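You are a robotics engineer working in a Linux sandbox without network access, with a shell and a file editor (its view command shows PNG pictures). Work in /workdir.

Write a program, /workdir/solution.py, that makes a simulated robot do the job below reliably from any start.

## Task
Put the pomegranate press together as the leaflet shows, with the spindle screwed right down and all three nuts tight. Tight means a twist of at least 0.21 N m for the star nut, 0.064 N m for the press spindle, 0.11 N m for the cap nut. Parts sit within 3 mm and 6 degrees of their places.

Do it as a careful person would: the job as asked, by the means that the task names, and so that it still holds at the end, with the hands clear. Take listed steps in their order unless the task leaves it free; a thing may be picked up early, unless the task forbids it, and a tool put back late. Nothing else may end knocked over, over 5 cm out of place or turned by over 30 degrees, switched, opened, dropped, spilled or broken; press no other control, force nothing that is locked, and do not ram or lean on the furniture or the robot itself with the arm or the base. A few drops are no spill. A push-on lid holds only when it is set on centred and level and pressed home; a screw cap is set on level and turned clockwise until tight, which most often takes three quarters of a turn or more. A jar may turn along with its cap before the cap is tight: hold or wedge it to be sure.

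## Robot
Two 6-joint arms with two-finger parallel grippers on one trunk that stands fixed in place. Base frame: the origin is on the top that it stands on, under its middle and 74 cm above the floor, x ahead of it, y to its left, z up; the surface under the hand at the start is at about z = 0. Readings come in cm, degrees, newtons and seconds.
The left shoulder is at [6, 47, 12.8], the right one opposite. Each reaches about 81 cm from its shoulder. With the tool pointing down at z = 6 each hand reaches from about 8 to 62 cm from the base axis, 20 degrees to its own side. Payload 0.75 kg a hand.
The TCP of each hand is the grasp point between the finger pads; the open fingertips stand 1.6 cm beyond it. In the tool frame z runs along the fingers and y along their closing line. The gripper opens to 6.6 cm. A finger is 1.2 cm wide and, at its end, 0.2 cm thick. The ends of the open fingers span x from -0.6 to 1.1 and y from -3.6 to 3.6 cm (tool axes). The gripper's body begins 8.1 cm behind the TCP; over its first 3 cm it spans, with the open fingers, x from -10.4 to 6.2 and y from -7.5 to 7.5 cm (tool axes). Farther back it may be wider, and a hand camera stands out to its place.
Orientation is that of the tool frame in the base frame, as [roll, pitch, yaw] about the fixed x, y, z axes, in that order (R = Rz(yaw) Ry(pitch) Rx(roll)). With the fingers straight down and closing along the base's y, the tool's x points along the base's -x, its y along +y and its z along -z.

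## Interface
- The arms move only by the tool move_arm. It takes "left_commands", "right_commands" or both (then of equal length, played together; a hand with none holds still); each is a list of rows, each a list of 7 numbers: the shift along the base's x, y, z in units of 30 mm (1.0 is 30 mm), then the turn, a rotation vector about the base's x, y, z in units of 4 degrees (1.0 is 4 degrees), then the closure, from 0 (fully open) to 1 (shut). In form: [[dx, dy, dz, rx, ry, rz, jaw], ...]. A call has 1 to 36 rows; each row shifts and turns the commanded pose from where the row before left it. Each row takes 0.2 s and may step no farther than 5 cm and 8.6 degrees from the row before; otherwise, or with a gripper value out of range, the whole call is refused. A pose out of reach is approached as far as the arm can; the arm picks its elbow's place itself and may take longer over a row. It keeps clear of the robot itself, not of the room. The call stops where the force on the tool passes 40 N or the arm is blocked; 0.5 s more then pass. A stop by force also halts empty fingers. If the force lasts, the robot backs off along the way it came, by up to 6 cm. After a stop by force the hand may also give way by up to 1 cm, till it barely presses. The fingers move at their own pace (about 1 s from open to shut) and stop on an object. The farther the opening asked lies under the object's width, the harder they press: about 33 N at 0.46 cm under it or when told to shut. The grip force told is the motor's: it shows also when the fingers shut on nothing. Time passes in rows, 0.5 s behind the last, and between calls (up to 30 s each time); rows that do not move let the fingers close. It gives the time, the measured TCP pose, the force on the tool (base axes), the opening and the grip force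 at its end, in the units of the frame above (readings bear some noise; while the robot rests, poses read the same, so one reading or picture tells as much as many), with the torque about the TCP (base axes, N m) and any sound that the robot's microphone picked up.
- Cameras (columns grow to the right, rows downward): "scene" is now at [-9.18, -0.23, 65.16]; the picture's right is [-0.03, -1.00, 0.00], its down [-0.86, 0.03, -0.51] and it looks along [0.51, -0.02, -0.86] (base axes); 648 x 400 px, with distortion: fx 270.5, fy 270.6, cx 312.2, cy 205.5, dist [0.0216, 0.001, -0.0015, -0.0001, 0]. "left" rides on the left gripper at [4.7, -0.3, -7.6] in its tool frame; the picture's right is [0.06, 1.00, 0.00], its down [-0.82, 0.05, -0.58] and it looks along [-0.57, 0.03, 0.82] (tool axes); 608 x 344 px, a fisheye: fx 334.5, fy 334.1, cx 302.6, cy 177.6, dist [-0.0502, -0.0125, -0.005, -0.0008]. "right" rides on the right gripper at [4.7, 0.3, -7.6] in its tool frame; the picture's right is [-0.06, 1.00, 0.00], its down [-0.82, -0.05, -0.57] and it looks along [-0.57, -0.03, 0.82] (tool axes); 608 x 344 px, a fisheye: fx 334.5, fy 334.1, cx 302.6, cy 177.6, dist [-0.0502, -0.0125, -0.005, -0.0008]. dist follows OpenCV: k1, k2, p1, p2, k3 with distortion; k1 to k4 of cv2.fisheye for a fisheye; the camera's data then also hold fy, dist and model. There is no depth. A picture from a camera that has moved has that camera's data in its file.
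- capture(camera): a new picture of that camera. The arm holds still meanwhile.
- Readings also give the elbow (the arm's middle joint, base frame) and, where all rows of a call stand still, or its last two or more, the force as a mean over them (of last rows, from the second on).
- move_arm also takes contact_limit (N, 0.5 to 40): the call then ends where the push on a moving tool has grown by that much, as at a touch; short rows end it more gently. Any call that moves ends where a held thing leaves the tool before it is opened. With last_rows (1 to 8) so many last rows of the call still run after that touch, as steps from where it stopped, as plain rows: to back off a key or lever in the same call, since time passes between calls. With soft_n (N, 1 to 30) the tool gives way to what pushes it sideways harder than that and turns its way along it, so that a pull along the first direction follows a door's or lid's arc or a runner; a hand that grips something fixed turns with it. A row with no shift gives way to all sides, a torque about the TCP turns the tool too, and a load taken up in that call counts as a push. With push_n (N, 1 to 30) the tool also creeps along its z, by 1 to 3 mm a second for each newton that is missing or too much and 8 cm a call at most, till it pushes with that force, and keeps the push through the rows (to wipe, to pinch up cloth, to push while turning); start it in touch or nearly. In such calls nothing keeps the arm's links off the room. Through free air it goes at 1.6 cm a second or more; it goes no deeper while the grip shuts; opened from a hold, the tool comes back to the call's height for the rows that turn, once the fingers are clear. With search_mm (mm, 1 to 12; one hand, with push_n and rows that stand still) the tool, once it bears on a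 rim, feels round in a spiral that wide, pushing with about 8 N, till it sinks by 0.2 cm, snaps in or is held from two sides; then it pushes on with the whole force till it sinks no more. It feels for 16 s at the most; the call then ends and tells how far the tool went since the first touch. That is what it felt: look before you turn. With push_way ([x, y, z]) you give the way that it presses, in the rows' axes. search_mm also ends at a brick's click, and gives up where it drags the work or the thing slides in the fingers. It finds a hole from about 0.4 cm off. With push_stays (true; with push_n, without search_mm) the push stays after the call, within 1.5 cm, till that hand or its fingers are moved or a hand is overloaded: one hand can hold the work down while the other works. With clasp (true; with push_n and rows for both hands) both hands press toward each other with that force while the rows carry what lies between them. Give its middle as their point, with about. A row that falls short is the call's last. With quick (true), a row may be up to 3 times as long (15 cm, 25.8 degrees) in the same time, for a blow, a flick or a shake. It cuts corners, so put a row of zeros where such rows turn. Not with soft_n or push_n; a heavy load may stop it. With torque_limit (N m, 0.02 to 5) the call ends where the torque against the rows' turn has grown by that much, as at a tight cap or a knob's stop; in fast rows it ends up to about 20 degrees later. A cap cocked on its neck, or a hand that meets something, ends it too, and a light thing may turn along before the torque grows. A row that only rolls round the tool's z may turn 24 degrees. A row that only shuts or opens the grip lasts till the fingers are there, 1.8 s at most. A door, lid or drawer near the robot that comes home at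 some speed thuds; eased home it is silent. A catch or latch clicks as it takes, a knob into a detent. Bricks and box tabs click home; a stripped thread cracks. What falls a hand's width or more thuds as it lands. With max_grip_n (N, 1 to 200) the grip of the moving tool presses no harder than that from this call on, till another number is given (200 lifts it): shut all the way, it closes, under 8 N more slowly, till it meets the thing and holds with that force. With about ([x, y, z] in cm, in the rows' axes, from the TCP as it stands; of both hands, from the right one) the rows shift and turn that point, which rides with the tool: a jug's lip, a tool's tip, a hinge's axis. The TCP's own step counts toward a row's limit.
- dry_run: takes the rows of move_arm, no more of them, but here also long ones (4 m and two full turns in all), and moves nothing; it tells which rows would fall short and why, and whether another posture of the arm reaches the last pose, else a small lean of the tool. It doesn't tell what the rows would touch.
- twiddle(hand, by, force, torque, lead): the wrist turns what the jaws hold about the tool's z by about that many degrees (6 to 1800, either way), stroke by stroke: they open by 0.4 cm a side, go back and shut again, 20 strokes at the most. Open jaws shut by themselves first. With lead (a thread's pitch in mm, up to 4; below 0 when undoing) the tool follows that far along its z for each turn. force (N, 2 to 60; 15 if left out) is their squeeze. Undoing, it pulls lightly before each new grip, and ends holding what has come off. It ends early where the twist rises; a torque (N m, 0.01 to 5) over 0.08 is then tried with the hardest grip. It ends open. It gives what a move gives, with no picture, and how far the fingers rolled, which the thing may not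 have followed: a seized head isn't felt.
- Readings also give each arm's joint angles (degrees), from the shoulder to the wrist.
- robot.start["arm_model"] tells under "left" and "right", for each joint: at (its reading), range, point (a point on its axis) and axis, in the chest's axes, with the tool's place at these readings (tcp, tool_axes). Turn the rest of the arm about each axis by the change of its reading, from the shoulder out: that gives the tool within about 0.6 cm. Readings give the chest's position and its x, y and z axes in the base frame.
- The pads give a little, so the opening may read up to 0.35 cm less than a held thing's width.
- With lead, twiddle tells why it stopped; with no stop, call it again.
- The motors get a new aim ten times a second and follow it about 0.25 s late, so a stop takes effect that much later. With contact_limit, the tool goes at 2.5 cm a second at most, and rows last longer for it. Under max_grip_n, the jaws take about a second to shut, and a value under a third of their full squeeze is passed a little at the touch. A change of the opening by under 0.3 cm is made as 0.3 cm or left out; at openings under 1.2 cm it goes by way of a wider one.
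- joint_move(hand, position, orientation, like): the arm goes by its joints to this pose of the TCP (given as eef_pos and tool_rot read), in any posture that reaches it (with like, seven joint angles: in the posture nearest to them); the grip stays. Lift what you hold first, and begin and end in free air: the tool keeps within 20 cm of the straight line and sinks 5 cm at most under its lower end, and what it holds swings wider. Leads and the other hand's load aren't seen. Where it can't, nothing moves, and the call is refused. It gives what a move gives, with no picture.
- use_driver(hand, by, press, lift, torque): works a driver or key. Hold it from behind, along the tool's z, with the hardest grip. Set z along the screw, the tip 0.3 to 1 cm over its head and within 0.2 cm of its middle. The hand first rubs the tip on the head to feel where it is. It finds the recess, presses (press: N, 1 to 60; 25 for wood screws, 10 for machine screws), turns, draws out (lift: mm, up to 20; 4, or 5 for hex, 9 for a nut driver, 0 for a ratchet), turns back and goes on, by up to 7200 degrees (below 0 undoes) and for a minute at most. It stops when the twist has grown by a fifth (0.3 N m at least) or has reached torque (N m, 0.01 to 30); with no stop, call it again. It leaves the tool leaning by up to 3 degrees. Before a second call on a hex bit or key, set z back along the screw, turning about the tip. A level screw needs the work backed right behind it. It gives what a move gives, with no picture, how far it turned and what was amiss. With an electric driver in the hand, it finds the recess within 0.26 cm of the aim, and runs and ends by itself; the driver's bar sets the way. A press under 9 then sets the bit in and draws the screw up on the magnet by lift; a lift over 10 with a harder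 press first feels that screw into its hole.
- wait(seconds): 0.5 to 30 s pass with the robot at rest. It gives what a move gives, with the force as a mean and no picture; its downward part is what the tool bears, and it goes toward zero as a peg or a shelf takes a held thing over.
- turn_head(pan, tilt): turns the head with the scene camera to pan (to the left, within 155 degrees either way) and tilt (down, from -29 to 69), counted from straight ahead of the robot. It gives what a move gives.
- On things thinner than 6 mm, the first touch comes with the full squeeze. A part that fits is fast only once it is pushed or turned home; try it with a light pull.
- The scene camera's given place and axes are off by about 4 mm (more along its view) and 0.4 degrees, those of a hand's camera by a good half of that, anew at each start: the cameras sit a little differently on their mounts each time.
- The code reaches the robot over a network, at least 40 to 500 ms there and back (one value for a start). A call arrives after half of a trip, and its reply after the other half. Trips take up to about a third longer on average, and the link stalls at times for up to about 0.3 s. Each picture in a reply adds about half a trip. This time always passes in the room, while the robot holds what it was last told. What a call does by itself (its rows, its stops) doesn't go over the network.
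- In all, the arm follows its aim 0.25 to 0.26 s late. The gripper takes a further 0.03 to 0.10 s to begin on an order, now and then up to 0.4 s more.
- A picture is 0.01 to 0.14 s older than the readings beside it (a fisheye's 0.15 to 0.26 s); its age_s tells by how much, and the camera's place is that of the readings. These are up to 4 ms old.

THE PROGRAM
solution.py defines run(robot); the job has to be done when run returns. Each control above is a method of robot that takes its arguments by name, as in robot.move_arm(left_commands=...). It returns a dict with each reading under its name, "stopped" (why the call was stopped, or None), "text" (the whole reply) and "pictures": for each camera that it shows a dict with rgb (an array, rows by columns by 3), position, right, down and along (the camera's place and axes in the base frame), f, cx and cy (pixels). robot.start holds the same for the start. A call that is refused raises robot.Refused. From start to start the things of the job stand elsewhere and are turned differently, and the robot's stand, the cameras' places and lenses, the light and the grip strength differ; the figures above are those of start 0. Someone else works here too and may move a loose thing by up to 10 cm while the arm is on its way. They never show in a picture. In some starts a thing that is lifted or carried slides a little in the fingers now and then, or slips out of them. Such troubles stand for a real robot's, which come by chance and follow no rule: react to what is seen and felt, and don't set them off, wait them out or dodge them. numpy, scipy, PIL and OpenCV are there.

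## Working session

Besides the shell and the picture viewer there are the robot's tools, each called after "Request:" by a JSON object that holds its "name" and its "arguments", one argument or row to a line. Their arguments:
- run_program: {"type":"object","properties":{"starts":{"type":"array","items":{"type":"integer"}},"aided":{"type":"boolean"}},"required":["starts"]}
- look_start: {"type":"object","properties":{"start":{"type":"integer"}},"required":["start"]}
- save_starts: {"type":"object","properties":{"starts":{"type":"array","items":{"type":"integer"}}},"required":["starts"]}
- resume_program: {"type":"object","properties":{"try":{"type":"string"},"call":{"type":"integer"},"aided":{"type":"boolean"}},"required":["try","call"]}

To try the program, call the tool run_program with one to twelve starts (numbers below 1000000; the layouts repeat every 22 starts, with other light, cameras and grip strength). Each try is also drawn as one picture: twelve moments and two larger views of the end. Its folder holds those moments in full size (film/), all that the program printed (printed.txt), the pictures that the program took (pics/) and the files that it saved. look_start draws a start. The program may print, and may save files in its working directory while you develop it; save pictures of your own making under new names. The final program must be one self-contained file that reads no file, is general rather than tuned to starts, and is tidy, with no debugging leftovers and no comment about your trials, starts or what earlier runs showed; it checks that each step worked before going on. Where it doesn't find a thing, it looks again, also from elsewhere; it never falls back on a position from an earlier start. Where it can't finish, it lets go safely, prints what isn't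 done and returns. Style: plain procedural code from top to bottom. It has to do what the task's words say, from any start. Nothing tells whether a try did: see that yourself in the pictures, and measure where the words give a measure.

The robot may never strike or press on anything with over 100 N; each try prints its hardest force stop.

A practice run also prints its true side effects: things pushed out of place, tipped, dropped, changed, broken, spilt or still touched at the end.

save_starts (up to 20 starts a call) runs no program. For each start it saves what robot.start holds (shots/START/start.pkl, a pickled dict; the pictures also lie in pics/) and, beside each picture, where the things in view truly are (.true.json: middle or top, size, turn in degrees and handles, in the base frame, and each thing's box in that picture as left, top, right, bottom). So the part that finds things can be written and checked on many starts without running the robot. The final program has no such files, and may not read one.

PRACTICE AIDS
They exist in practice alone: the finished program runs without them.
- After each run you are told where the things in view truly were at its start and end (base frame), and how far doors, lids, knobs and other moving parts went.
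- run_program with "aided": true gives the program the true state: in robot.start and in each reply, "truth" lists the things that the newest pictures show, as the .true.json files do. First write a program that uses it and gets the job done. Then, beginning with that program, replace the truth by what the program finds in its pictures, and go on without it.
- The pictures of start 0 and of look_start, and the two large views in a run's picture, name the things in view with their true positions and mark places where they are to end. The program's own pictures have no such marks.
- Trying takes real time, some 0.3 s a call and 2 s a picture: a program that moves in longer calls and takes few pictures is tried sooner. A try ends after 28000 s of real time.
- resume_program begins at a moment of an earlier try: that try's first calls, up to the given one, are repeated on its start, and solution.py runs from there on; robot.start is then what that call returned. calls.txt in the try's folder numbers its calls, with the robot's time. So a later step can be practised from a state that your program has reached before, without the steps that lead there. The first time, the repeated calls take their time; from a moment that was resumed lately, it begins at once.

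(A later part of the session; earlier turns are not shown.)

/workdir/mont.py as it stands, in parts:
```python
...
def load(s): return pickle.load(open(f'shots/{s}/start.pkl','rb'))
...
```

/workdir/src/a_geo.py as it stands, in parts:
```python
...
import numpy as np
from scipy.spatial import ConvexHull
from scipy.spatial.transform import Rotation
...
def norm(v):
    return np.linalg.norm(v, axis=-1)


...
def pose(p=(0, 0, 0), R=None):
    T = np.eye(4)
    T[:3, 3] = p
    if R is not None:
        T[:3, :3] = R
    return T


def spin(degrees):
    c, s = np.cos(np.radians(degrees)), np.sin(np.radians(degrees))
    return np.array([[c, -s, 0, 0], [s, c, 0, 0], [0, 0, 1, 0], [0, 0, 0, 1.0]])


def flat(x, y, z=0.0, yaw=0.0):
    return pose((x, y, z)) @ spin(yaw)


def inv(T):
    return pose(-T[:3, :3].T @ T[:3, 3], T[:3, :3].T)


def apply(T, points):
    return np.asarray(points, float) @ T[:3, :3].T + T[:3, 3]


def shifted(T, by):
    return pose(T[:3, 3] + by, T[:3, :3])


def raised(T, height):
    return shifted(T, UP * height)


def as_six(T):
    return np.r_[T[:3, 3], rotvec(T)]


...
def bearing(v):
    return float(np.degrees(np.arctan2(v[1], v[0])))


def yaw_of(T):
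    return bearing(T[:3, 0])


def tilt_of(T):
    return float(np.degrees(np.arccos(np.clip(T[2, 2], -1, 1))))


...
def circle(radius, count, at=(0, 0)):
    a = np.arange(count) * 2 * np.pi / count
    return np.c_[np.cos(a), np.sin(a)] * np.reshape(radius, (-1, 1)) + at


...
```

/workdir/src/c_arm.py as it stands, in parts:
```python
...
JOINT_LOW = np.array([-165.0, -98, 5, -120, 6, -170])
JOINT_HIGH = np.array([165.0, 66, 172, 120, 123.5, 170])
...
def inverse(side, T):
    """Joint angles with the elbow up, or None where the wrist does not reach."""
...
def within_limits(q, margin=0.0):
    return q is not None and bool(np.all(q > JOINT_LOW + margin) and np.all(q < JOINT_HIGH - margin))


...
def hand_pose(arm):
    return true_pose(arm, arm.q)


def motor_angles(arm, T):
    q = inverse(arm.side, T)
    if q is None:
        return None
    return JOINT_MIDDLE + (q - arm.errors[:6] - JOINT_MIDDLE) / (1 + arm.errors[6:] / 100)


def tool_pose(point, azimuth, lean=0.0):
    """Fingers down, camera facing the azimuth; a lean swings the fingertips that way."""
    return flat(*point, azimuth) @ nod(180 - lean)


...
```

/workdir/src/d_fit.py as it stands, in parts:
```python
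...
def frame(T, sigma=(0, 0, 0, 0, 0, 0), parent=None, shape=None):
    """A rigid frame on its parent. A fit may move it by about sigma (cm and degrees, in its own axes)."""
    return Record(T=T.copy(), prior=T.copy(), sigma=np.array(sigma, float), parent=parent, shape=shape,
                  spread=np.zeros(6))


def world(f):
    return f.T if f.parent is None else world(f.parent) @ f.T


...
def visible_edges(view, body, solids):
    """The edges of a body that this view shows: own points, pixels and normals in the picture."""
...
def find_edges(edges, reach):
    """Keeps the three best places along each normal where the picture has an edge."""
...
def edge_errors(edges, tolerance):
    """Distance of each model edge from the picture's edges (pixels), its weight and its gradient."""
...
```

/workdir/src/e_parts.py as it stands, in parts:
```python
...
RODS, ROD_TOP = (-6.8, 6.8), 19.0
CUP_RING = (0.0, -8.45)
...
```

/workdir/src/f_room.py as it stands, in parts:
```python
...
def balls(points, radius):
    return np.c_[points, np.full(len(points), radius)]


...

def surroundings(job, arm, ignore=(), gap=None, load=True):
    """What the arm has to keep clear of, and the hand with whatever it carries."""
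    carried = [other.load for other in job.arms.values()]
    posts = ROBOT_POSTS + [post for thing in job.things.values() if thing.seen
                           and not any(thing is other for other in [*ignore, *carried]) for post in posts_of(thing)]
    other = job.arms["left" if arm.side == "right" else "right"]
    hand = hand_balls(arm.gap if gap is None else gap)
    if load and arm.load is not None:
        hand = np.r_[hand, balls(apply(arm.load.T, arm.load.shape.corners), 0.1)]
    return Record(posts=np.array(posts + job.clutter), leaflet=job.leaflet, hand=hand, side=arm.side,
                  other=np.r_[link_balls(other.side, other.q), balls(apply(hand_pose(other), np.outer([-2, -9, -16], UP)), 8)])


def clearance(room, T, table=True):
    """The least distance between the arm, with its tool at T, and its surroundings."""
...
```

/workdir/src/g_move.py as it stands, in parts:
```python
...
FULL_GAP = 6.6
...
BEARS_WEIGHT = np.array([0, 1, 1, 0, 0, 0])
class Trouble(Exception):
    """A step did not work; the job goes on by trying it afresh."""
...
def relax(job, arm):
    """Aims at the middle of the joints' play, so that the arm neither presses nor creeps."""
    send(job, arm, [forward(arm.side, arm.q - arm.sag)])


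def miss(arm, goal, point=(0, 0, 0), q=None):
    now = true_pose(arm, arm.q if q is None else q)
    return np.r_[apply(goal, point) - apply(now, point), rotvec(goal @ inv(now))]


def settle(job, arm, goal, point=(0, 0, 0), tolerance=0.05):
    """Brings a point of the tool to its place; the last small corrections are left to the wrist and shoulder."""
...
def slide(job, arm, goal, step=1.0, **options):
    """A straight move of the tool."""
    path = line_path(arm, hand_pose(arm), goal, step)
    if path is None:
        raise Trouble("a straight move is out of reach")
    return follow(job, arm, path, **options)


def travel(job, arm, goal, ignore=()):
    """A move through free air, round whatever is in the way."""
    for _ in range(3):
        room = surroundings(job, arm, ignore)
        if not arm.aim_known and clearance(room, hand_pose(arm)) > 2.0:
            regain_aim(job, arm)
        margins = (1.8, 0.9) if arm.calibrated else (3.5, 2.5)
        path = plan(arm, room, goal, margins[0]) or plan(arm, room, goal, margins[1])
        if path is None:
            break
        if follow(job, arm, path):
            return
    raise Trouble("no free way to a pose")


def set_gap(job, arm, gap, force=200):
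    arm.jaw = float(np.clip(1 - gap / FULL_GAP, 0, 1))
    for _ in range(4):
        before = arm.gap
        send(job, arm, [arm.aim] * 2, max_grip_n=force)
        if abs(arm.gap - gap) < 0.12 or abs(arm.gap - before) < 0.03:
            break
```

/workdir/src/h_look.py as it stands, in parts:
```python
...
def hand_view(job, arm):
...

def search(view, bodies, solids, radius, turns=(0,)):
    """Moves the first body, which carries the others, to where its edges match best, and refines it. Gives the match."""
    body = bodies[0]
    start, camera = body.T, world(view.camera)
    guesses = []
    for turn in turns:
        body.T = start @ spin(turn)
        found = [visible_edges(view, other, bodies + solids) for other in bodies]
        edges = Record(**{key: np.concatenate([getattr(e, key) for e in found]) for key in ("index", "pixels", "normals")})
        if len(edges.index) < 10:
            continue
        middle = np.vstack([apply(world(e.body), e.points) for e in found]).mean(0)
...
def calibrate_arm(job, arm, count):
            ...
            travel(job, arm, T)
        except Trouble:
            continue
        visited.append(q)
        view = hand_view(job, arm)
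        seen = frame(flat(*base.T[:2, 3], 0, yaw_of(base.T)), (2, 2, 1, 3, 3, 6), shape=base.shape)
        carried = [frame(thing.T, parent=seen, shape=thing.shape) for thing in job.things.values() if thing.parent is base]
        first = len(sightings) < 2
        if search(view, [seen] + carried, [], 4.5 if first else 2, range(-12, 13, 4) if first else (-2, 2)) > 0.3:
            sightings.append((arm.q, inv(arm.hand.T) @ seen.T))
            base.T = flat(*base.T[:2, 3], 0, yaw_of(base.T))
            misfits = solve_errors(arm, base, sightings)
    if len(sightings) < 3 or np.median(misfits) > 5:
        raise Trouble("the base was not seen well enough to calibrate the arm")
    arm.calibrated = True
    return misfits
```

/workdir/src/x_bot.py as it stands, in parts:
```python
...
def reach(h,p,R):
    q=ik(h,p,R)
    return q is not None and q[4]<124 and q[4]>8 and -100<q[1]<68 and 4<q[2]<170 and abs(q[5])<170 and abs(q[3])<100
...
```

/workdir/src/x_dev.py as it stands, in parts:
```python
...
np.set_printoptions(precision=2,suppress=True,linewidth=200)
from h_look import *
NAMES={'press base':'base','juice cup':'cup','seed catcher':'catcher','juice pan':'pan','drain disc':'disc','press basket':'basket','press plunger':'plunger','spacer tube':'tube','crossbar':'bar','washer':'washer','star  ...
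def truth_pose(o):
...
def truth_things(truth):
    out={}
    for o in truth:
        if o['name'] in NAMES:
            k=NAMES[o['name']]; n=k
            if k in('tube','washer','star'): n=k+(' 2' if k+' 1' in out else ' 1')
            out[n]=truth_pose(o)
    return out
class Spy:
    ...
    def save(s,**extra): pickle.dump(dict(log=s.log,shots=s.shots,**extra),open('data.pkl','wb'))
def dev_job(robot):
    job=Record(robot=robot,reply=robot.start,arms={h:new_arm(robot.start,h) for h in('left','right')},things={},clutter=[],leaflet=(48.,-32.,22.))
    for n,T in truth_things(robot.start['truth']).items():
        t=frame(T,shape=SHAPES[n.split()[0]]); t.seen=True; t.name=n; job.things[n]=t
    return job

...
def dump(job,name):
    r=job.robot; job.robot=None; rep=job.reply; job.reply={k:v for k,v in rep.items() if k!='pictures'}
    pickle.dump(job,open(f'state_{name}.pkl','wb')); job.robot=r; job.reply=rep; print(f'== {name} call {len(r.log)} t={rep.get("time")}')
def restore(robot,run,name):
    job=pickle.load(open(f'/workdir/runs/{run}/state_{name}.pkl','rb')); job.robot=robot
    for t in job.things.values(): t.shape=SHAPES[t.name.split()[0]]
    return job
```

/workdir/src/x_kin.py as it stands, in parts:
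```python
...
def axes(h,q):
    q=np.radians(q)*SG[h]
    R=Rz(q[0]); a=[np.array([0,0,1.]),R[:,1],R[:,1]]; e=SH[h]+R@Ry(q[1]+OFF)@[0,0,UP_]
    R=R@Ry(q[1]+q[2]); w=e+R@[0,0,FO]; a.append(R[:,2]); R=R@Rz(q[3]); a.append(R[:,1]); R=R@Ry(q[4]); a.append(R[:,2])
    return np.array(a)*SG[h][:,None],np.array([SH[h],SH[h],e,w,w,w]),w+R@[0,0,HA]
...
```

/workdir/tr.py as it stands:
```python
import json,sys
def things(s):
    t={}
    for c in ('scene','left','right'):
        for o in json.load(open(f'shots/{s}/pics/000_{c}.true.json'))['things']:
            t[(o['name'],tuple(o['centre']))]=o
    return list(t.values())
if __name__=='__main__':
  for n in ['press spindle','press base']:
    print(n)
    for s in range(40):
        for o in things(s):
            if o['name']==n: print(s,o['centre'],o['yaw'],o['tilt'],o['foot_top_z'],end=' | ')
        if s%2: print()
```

```bash
cd /workdir; python - <<'EOF'
p='src/g_move.py'; s=open(p).read()
s=s.replace("        if not arm.aim_known and clearance(room, hand_pose(arm)) > 2.0:","        drifted = not arm.aim_known or norm(arm.sag * (1 - BEARS_WEIGHT)) > 0.3\n        if drifted and clearance(room, hand_pose(arm)) > 2.0:")
open(p,'w').write(s)
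p='src/f_room.py'; s=open(p).read()
s=s.replace("balls(apply(arm.load.T, arm.load.shape.corners), 0.1)]","balls(apply(in_hand(arm), arm.load.shape.corners), 0.1)]")
s=s.replace('''def surroundings(''','''def in_hand(arm):
    return inv(arm.hand.T) @ world(arm.load)


def surroundings(''')
open(p,'w').write(s)
p='src/h_look.py'; s=open(p).read()
s=s.replace('''def search(view, bodies, solids, radius, turns=(0,)):
    """Moves the first body, which carries the others, to where its edges match best, and refines it. Gives the match."""
    body = bodies[0]
''','''def search(view, body, bodies, solids, radius, turns=(0,)):
    """Moves the frame that carries the bodies to where their edges match best, and refines it. Gives the match."""
''').replace("search(view, [seen] + carried","search(view, seen, [seen] + carried")
open(p,'w').write(s)
EOF
cat > src/j_steps.py <<'EOF'
from h_look import *
# ---------------------------------------------------------------- taking parts up


def part(width, pinch, grips, seats, entry, turn=15, force=20, opening=2.0, leans=(0, 10, 20, 30, 40, -10, -20), lift=1.5):
    """width across the fingers; pinch: how far along the tool's z the grips lie; grips: (x, y, z, azimuth) on the part;
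    seats: its places on the base; entry: the height at which it first meets its guide; turn: its symmetry."""
    return Record(width=width, pinch=np.array(pinch, float), grips=grips, seats=seats, entry=entry, turn=turn, force=force,
                  opening=min(width + opening, FULL_GAP), leans=leans, lift=lift)


PARTS = {
    "cup": part(4.72, (0.3, 0, 0.5), [(0, 0, 2.9, 0)], [(*CUP_RING, 1.2)], 1.45, force=12),
    "catcher": part(5.42, (0.3, 0, 0.7), [(0, 0, 1.9, 0)], [(*CUP_RING, 3.4)], 5.2, force=12),
    "pan": part(0.24, (0.4, 0, 1.05), [(*xy, 1.2, bearing(xy) + side) for xy in circle(4.56, 12)[[1, 2, 3, 4, 5, 7, 11]]
                                      for side in (-90, 90)], [(0, 0, 6)], ROD_TOP, turn=360, force=200, leans=(0, 10, -10, 20)),
    "disc": part(5.44, (0.4, 0, 1.25), [(0, 0, 0.65, 0)], [(0, 0, 6.42)], 7.3, leans=(0, 8, -8)),
    "basket": part(0.23, (0.3, 0, 0.5), [(0, 2.95, 4.6, 0), (0, -2.95, 4.6, 0)], [(0, 0, 6.42)], 7.65, force=200),
    "plunger": part(1.6, (0.3, 0, 0.5), [(0, 0, 5.0, 0)], [(0, 0, 7.6)], 11.95),
    "tube": part(1.6, (0.3, 0, 0.5), [(0, 0, 7.5, 0), (0, 0, 5.5, 0)], [(x, 0, 6.42) for x in RODS], ROD_TOP, force=200, lift=5,
                 leans=(20, 30, 10, 40, 0, 50)),
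    "bar": part(3.18, (0.3, 0, 0.7), [(0, 0, 1.3, 0), (-3, 0, 1.3, 0), (3, 0, 1.3, 0)], [(0, 0, 15.5)], ROD_TOP, turn=180, force=200),
    "washer": part(1.6, (0.45, 0, 1.3), [(0, 0, 0.1, 0)], [(x, 0, 17.3) for x in RODS], ROD_TOP, force=8, opening=1.2),
    "star": part(3.1, (0, 0, 0.9), [(0, 0, 1.05, 0)], [(x, 0, 17.5) for x in RODS], ROD_TOP, leans=(0,)),
    "spindle": part(2.6, (0, 0, 0.7), [(0, 0, 5.0, 0)], [(0, 0, 13.5)], 17.3, leans=(0,), lift=3.5),
    "grip": part(5.4, (0.3, 0, 1.25), [(0, 0, 0.65, 0)], [(0, 0, 19.3)], 21.7, leans=(0, 10, 20)),
    "cap": part(2.2, (0, 0, 1.15), [(0, 0, 0.75, 0)], [(0, 0, 20.5)], 21.7, leans=(0,)),
}
HOVER = 2.5


def grasp_pose(spec, grip, lean):
    """The tool's pose in the part's axes."""
    return tool_pose(grip[:3], grip[3], lean) @ pose(-spec.pinch)


def fitted(job):
    base = job.things["base"]
    return [base] + [thing for thing in job.things.values() if thing.parent is base]


def ease(arm, room, poses):
    """How comfortable a set of tool poses is: below zero if one of them is blocked or out of reach."""
    angles = [motor_angles(arm, T) for T in poses]
    if not all(within_limits(q, 1.5) for q in angles):
        return -9.0
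    slack = min(np.minimum(q - JOINT_LOW, JOINT_HIGH - q).min() for q in angles)
    gap = min(clearance(room, T, table=False) for T in poses)
    return gap - 0.3 if gap < 0.3 else min(gap, 1.5) + min(slack, 15) / 15 - max(abs(q[3]) for q in angles) / 90


def pick_choices(job, arm, thing, grasp):
    spec = PARTS[thing.kind]
    room = surroundings(job, arm, [thing], spec.opening, load=False)
    poses = [world(thing) @ spin(turn) @ grasp for turn in range(0, 360, spec.turn)]
    return [(ease(arm, room, [T, raised(T, 3), raised(T, 6)]), T) for T in poses]


def seat_choices(job, arm, thing, grasp, seat):
    spec = PARTS[thing.kind]
    room = surroundings(job, arm, [other for other in fitted(job) if other.kind == "pan"] + [thing], spec.opening, load=False)
    heights = np.linspace(0, spec.entry - seat[2] + HOVER, 4)
    poses = [job.things["base"].T @ pose(seat) @ spin(turn) @ grasp for turn in range(0, 360, spec.turn)]
    return [(ease(arm, room, [raised(T, h) for h in heights]), T) for T in poses]


def best_of(choices):
    return max(choices, key=lambda choice: choice[0])


def choose_grasp(job, arm, thing, seat):
    spec = PARTS[thing.kind]
    choices = []
    for rank, lean in enumerate(spec.leans):
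        for order, grip in enumerate(spec.grips):
            grasp = grasp_pose(spec, grip, lean)
            score = best_of(seat_choices(job, arm, thing, grasp, seat))[0]
            if score > 0:
                other, T = best_of(pick_choices(job, arm, thing, grasp))
                choices.append((min(score, other) * 0.9 ** rank * 0.99 ** order, T))
        if choices and best_of(choices)[0] > 2.5 * 0.9 ** (rank + 1):
            break
    return best_of(choices + [(-9, None)])


def neighbours(job, thing):
    centre = world(thing)[:3, 3]
    return [other for other in job.things.values() if other is not thing and other.seen
            and norm(world(other)[:3, 3] - centre) < 25]


def measure_loose(job, arm, thing, radius):
    """Fits a part that stands on the table to a new picture."""
    view = hand_view(job, arm)
    spec = PARTS[thing.kind]
    thing.prior, thing.sigma = thing.T, np.array([radius, radius, 0.1, 0.3, 0.3, 0 if spec.turn == 15 and thing.kind not in ("star", "grip") else 10])
    turns = (0,) if thing.kind not in ("star", "grip", "pan", "bar") or radius < 1 else (-20, 0, 20) if thing.kind == "star" else (-10, -5, 0, 5, 10)
    match = search(view, thing, [thing], neighbours(job, thing), radius, turns)
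    thing.sigma = np.zeros(6)
    return match


def take(job, arm, thing, grasp):
    """Looks at the part, grips it with the tool at this pose, and lifts it."""
    spec = PARTS[thing.kind]
    set_gap(job, arm, FULL_GAP)
    corners = apply(world(thing), thing.shape.corners)
    centre, size = (corners.max(0) + corners.min(0)) / 2, np.ptp(corners, axis=0).max()
    look = shifted(grasp, centre - apply(grasp @ arm.mount, (0, -1.5, 13 + 0.5 * size)))
    room = surroundings(job, arm)
    while clearance(room, look) < 2 and look[2, 3] < 25:
        look = raised(look, 1)
    travel(job, arm, look)
    before = world(thing)
    if measure_loose(job, arm, thing, 2.0) < 0.25:
        raise Trouble(f"{thing.name} is not where it was seen")
    round_part = spec.turn == 15
    grasp = shifted(grasp, (world(thing) - before)[:3, 3]) if round_part else world(thing) @ inv(before) @ grasp
    set_gap(job, arm, spec.opening)
    above = raised(grasp, corners[:, 2].max() + 2.6 - grasp[2, 3])
    slide(job, arm, above)
    settle(job, arm, above, tolerance=0.15)
    slide(job, arm, grasp, 0.5)
    settle(job, arm, grasp, spec.pinch, 0.06)
    match = measure_loose(job, arm, thing, 0.4)
    print('  at grasp', match, as_six(inv(grasp) @ world(thing)), miss(arm, grasp))  #DBG
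    pinch(job, arm, thing)
    slide(job, arm, raised(hand_pose(arm), spec.lift), 0.6)


def pinch(job, arm, thing):
    spec = PARTS[thing.kind]
    held = inv(hand_pose(arm)) @ world(thing)
    set_gap(job, arm, 0, spec.force)
    print('  gap', arm.gap, job.reply[arm.side + '_finger_force'])  #DBG
    if not spec.width - 0.45 < arm.gap < spec.width + 0.45:
        raise Trouble(f"the fingers did not close on {thing.name}")
    thing.parent = frame(pose(spec.pinch), parent=arm.hand)
    thing.T = pose(-spec.pinch) @ held
    arm.load = thing


# ---------------------------------------------------------------- putting parts on the base


def measure_held(job, arm, view, radius):
    hold = arm.load.parent
    hold.prior, hold.sigma = hold.T, np.array([0.2, 0.1, 0.2, 1.5, 3, 3])
    match = search(view, hold, [arm.load], [], radius)
    hold.sigma = np.zeros(6)
    return match


def measure_base(job, arm, view, radius):
    base = job.things["base"]
    base.prior = base.T = flat(*base.T[:2, 3], 0, yaw_of(base.T))
    base.sigma = np.array([radius, radius, 0.12, 0.25, 0.25, 2 * radius])
    match = search(view, base, fitted(job), [arm.load] if arm.load else [], radius)
    base.sigma = np.zeros(6)
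    return match


def lined_up(job, arm, seat):
    """The tool's pose that has the held part on its seat, with the least turn from how it is now."""
    target = job.things["base"].T @ pose(seat)
    turn, step = yaw_of(inv(target) @ world(arm.load)), PARTS[arm.load.kind].turn
    return target @ spin(turn if step == 15 else round(turn / step) * step) @ inv(in_hand(arm))


def let_go(job, arm, seat):
    thing, base = arm.load, job.things["base"]
    relax(job, arm)
    set_gap(job, arm, PARTS[thing.kind].opening - 0.8)
    turn = yaw_of(inv(base.T) @ world(thing))
    thing.T, thing.parent, arm.load = flat(*seat, turn), base, None


def insert(job, arm, seat):
    thing = arm.load
    spec = PARTS[thing.kind]
    depth = spec.entry - seat[2]
    _, T = best_of(seat_choices(job, arm, thing, inv(in_hand(arm)), seat))
    travel(job, arm, raised(T, depth + HOVER))
    view = hand_view(job, arm)
    print('  hover', measure_held(job, arm, view, 0.6), measure_base(job, arm, view, 0.6), as_six(thing.parent.T))  #DBG
    T = lined_up(job, arm, seat)
    point = in_hand(arm)[:3, 3]
    slide(job, arm, raised(T, depth + 0.6), 0.5)
    view = hand_view(job, arm)
    print('  entry', measure_held(job, arm, view, 0.2), measure_base(job, arm, view, 0.3), as_six(thing.parent.T), as_six(inv(T) @ lined_up(job, arm, seat)))  #DBG
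    T = lined_up(job, arm, seat)
    settle(job, arm, raised(T, depth + 0.25), point)
    for height in [depth - 0.3, depth - 0.8] + list(np.arange(depth - 2, 0.5, -3)) + [0]:
        height = max(height, -0.1)
        slide(job, arm, raised(T, height), 0.25 if height > depth - 1 else 0.6, free=False)
        print('   down', round(height, 2), miss(arm, raised(T, height), point), job.reply[arm.side + '_force'])  #DBG
        if miss(arm, raised(T, height), point)[2] < -0.7:
            break
    return T


def put_on(job, arm, seat):
    T = insert(job, arm, seat)
    top = PARTS[arm.load.kind].entry + arm.load.shape.corners[:, 2].max()
    let_go(job, arm, seat)
    slide(job, arm, raised(hand_pose(arm), 4), 0.6)
    set_gap(job, arm, FULL_GAP if False else arm.gap)
EOF
cat > build.py <<'EOF'
import sys,re,glob
def body(final):
    out=[]
    for f in sorted(glob.glob('/workdir/src/[a-w]_*.py')):
        s=open(f).read()
        s=re.sub(r'^from [a-z]_\w+ import \*\n','',s,flags=re.M)
        if 'a_geo' not in f: s=re.sub(r'^from scipy.*\n','',s,flags=re.M)
        if final: s=re.sub(r'^.*#DBG\n','',s,flags=re.M)
        out.append(s.strip('\n'))
    return '\n\n\n'.join(out)+'\n'
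if __name__=='__main__':
    if sys.argv[1]=='final': s=body(True)
    else: s=body(False)+'\n'+open('/workdir/src/x_tail.py').read()+'\n'+(open(sys.argv[1]).read() if sys.argv[1]!='dev' else '')
    open('/workdir/solution.py','w').write(s); compile(s,'solution.py','exec')
EOF
sed -i 's/^from scipy.spatial import ConvexHull/from scipy.optimize import least_squares\nfrom scipy.spatial import ConvexHull/' src/a_geo.py
python - <<'EOF'
s=open('/workdir/src/x_dev.py').read().replace('from h_look import *\n','')
s=s.replace("t.name=n;","t.name=n; t.kind=n.split()[0];")
s+='''
import os
_search=search; SEEN=[]
def draw(view,bodies,solids,tag):
    im=cv2.resize((255*(view.rgb[:,:,::-1]/255.)**.75).astype(np.uint8),None,fx=1.5,fy=1.5,interpolation=cv2.INTER_CUBIC) if not hasattr(view,'im') else view.im
    for b in bodies:
        e=visible_edges(view,b,list(bodies)+list(solids))
        if not len(e.index): continue
        find_edges(e,2); w=edge_errors(e,1.0)[2]
        for p,ww in zip(e.pixels,w): cv2.circle(im,tuple(np.round(((p+.5)*1.5-.5)*16).astype(int)),16,(0,255,0) if ww>.15 else (255,0,255),-1,cv2.LINE_AA,4)
    if not hasattr(view,'im'): view.no=len(SEEN); SEEN.append(tag); view.tag=''
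    view.im=im; view.tag+=tag+' '; o=im[::-1,::-1].copy(); cv2.putText(o,f'{view.no} {view.tag}',(4,16),0,.6,(0,255,255),1)
    os.makedirs('fits',exist_ok=True); cv2.imwrite(f'fits/{view.no:03d}.jpg',o,[1,88])
def search(view,body,bodies,solids,*a,**k):
    m=_search(view,body,bodies,solids,*a,**k); draw(view,bodies,solids,f"{getattr(bodies[0],'name','')} {m:.2f}"); return m
def report(job,names=None):
    job.robot.capture(camera='scene'); tr=job.robot.truth; T=truth_things(tr)
    for n,P in T.items():
        if n!='base' and norm((inv(T['base'])@P)[:2,3])<11: print('   true',n,(inv(T['base'])@P)[:3,3],round(tilt_of(P)),round(yaw_of(inv(T['base'])@P)),end=';')
    print(' base',as_six(T['base'])[[0,1,5]])
'''
open('/workdir/src/x_tail.py','w').write(s)
EOF
cat > e1.py <<'EOF'
def run(robot):
    robot=Spy(robot); job=restore(robot,'011_start3','cal'); R=job.arms['right']; L=job.arms['left']
    for t in job.things.values(): t.kind=t.name.split()[0]
    try:
        for n in ('cup','catcher','pan','disc','basket'):
            thing=job.things[n]; seat=PARTS[thing.kind].seats[0]; robot.tag=n
            score,T=choose_grasp(job,R,thing,seat); print(n,score,None if T is None else (as_six(inv(world(thing))@T),motor_angles(R,T)))
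            if score<0: break
            take(job,R,thing,T); put_on(job,R,seat); report(job); dump(job,n)
    finally: robot.save()
EOF
python build.py e1.py; cat > t_plan.py <<'EOF'
exec(open('/workdir/solution.py').read())
import tr,time
st=pickle.load(open('shots/3/start.pkl','rb')); st['truth']=tr.things(3)
job=dev_job(Record(start=st)); R=job.arms['right']; job.arms['left'].q=inverse('left',tool_pose((26,30,25),-30))
for n,t in job.things.items():
    if t.kind in PARTS:
        t0=time.time(); s,T=choose_grasp(job,R,t,PARTS[t.kind].seats[0]); print(n,round(s,2),None if T is None else motor_angles(R,T),round(time.time()-t0,1))
EOF
python t_plan.py
```

```text
cup 1.89 [34.52 27.53 89.3  -6.38 54.79 34.82] 0.2
catcher 2.5 [ 25.54 -12.66 146.6   -0.    46.07  70.54] 0.1
pan 1.49 [ 68.27  56.17  38.28   0.    85.55 -17.73] 0.1
disc 1.62 [76.79 41.62 66.63 -0.   71.75 93.79] 0.2
basket 2.5 [ 71.36  12.98 108.3   -0.    58.72  98.36] 0.1
plunger -4.78 None 0.2
tube 1 2.33 [ 28.    31.31  73.66 -10.45  92.15 149.18] 0.1
tube 2 2.33 [ 12.23   8.02 110.    14.93  45.95 -41.67] 0.1
bar 2.5 [ 54.19 -11.55 147.12  -0.    44.43 145.19] 0.0
grip 2.5 [ -5.98 -18.05 153.31  -0.    44.74  42.02] 0.1
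star 1 2.5 [ 28.95   5.77 126.38   0.    47.85 -14.05] 0.1
star 2 2.5 [ 16.09   0.45 133.54  -0.    46.    15.09] 0.0
spindle -9.0 None 0.0
cap 2.5 [  2.18  10.44 119.75  -0.    49.81 132.18] 0.1
```

```bash
cd /workdir && ls && ls src runs && wc -l src/*.py && cat build.py && cat e1.py
```

```text
build.py
e1.py
mont.py
mt.py
pics
plot.py
runs
shots
solution.py
src
stack.py
start0
t_base.py
t_err.py
t_err2.py
t_fing.py
t_lag.py
t_p1.py
t_p2.py
t_parts.py
t_plan.py
tr.py
v
runs:
002_start1
004_start0
005_start6
006_start0
007_start3
008_start3
009_start3
010_start3
011_start3

src:
__pycache__
a_geo.py
b_solid.py
c_arm.py
d_fit.py
e_parts.py
f_room.py
g_move.py
h_look.py
j_steps.py
x_bot.py
x_cal.py
x_cam.py
x_dev.py
x_kin.py
x_tail.py
x_view.py
  146 src/a_geo.py
  119 src/b_solid.py
   66 src/c_arm.py
  146 src/d_fit.py
  149 src/e_parts.py
  139 src/f_room.py
  140 src/g_move.py
  147 src/h_look.py
  207 src/j_steps.py
   89 src/x_bot.py
   93 src/x_cal.py
   12 src/x_cam.py
   46 src/x_dev.py
   33 src/x_kin.py
   65 src/x_tail.py
   33 src/x_view.py
 1630 total
import sys,re,glob
def body(final):
    out=[]
    for f in sorted(glob.glob('/workdir/src/[a-w]_*.py')):
        s=open(f).read()
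        s=re.sub(r'^from [a-z]_\w+ import \*\n','',s,flags=re.M)
        if 'a_geo' not in f: s=re.sub(r'^from scipy.*\n','',s,flags=re.M)
        if final: s=re.sub(r'^.*#DBG\n','',s,flags=re.M)
        out.append(s.strip('\n'))
    return '\n\n\n'.join(out)+'\n'
if __name__=='__main__':
    if sys.argv[1]=='final': s=body(True)
    else: s=body(False)+'\n'+open('/workdir/src/x_tail.py').read()+'\n'+(open(sys.argv[1]).read() if sys.argv[1]!='dev' else '')
    open('/workdir/solution.py','w').write(s); compile(s,'solution.py','exec')
def run(robot):
    robot=Spy(robot); job=restore(robot,'011_start3','cal'); R=job.arms['right']; L=job.arms['left']
    for t in job.things.values(): t.kind=t.name.split()[0]
    try:
        for n in ('cup','catcher','pan','disc','basket'):
            thing=job.things[n]; seat=PARTS[thing.kind].seats[0]; robot.tag=n
            score,T=choose_grasp(job,R,thing,seat); print(n,score,None if T is None else (as_six(inv(world(thing))@T),motor_angles(R,T)))
            if score<0: break
            take(job,R,thing,T); put_on(job,R,seat); report(job); dump(job,n)
    finally: robot.save()
```

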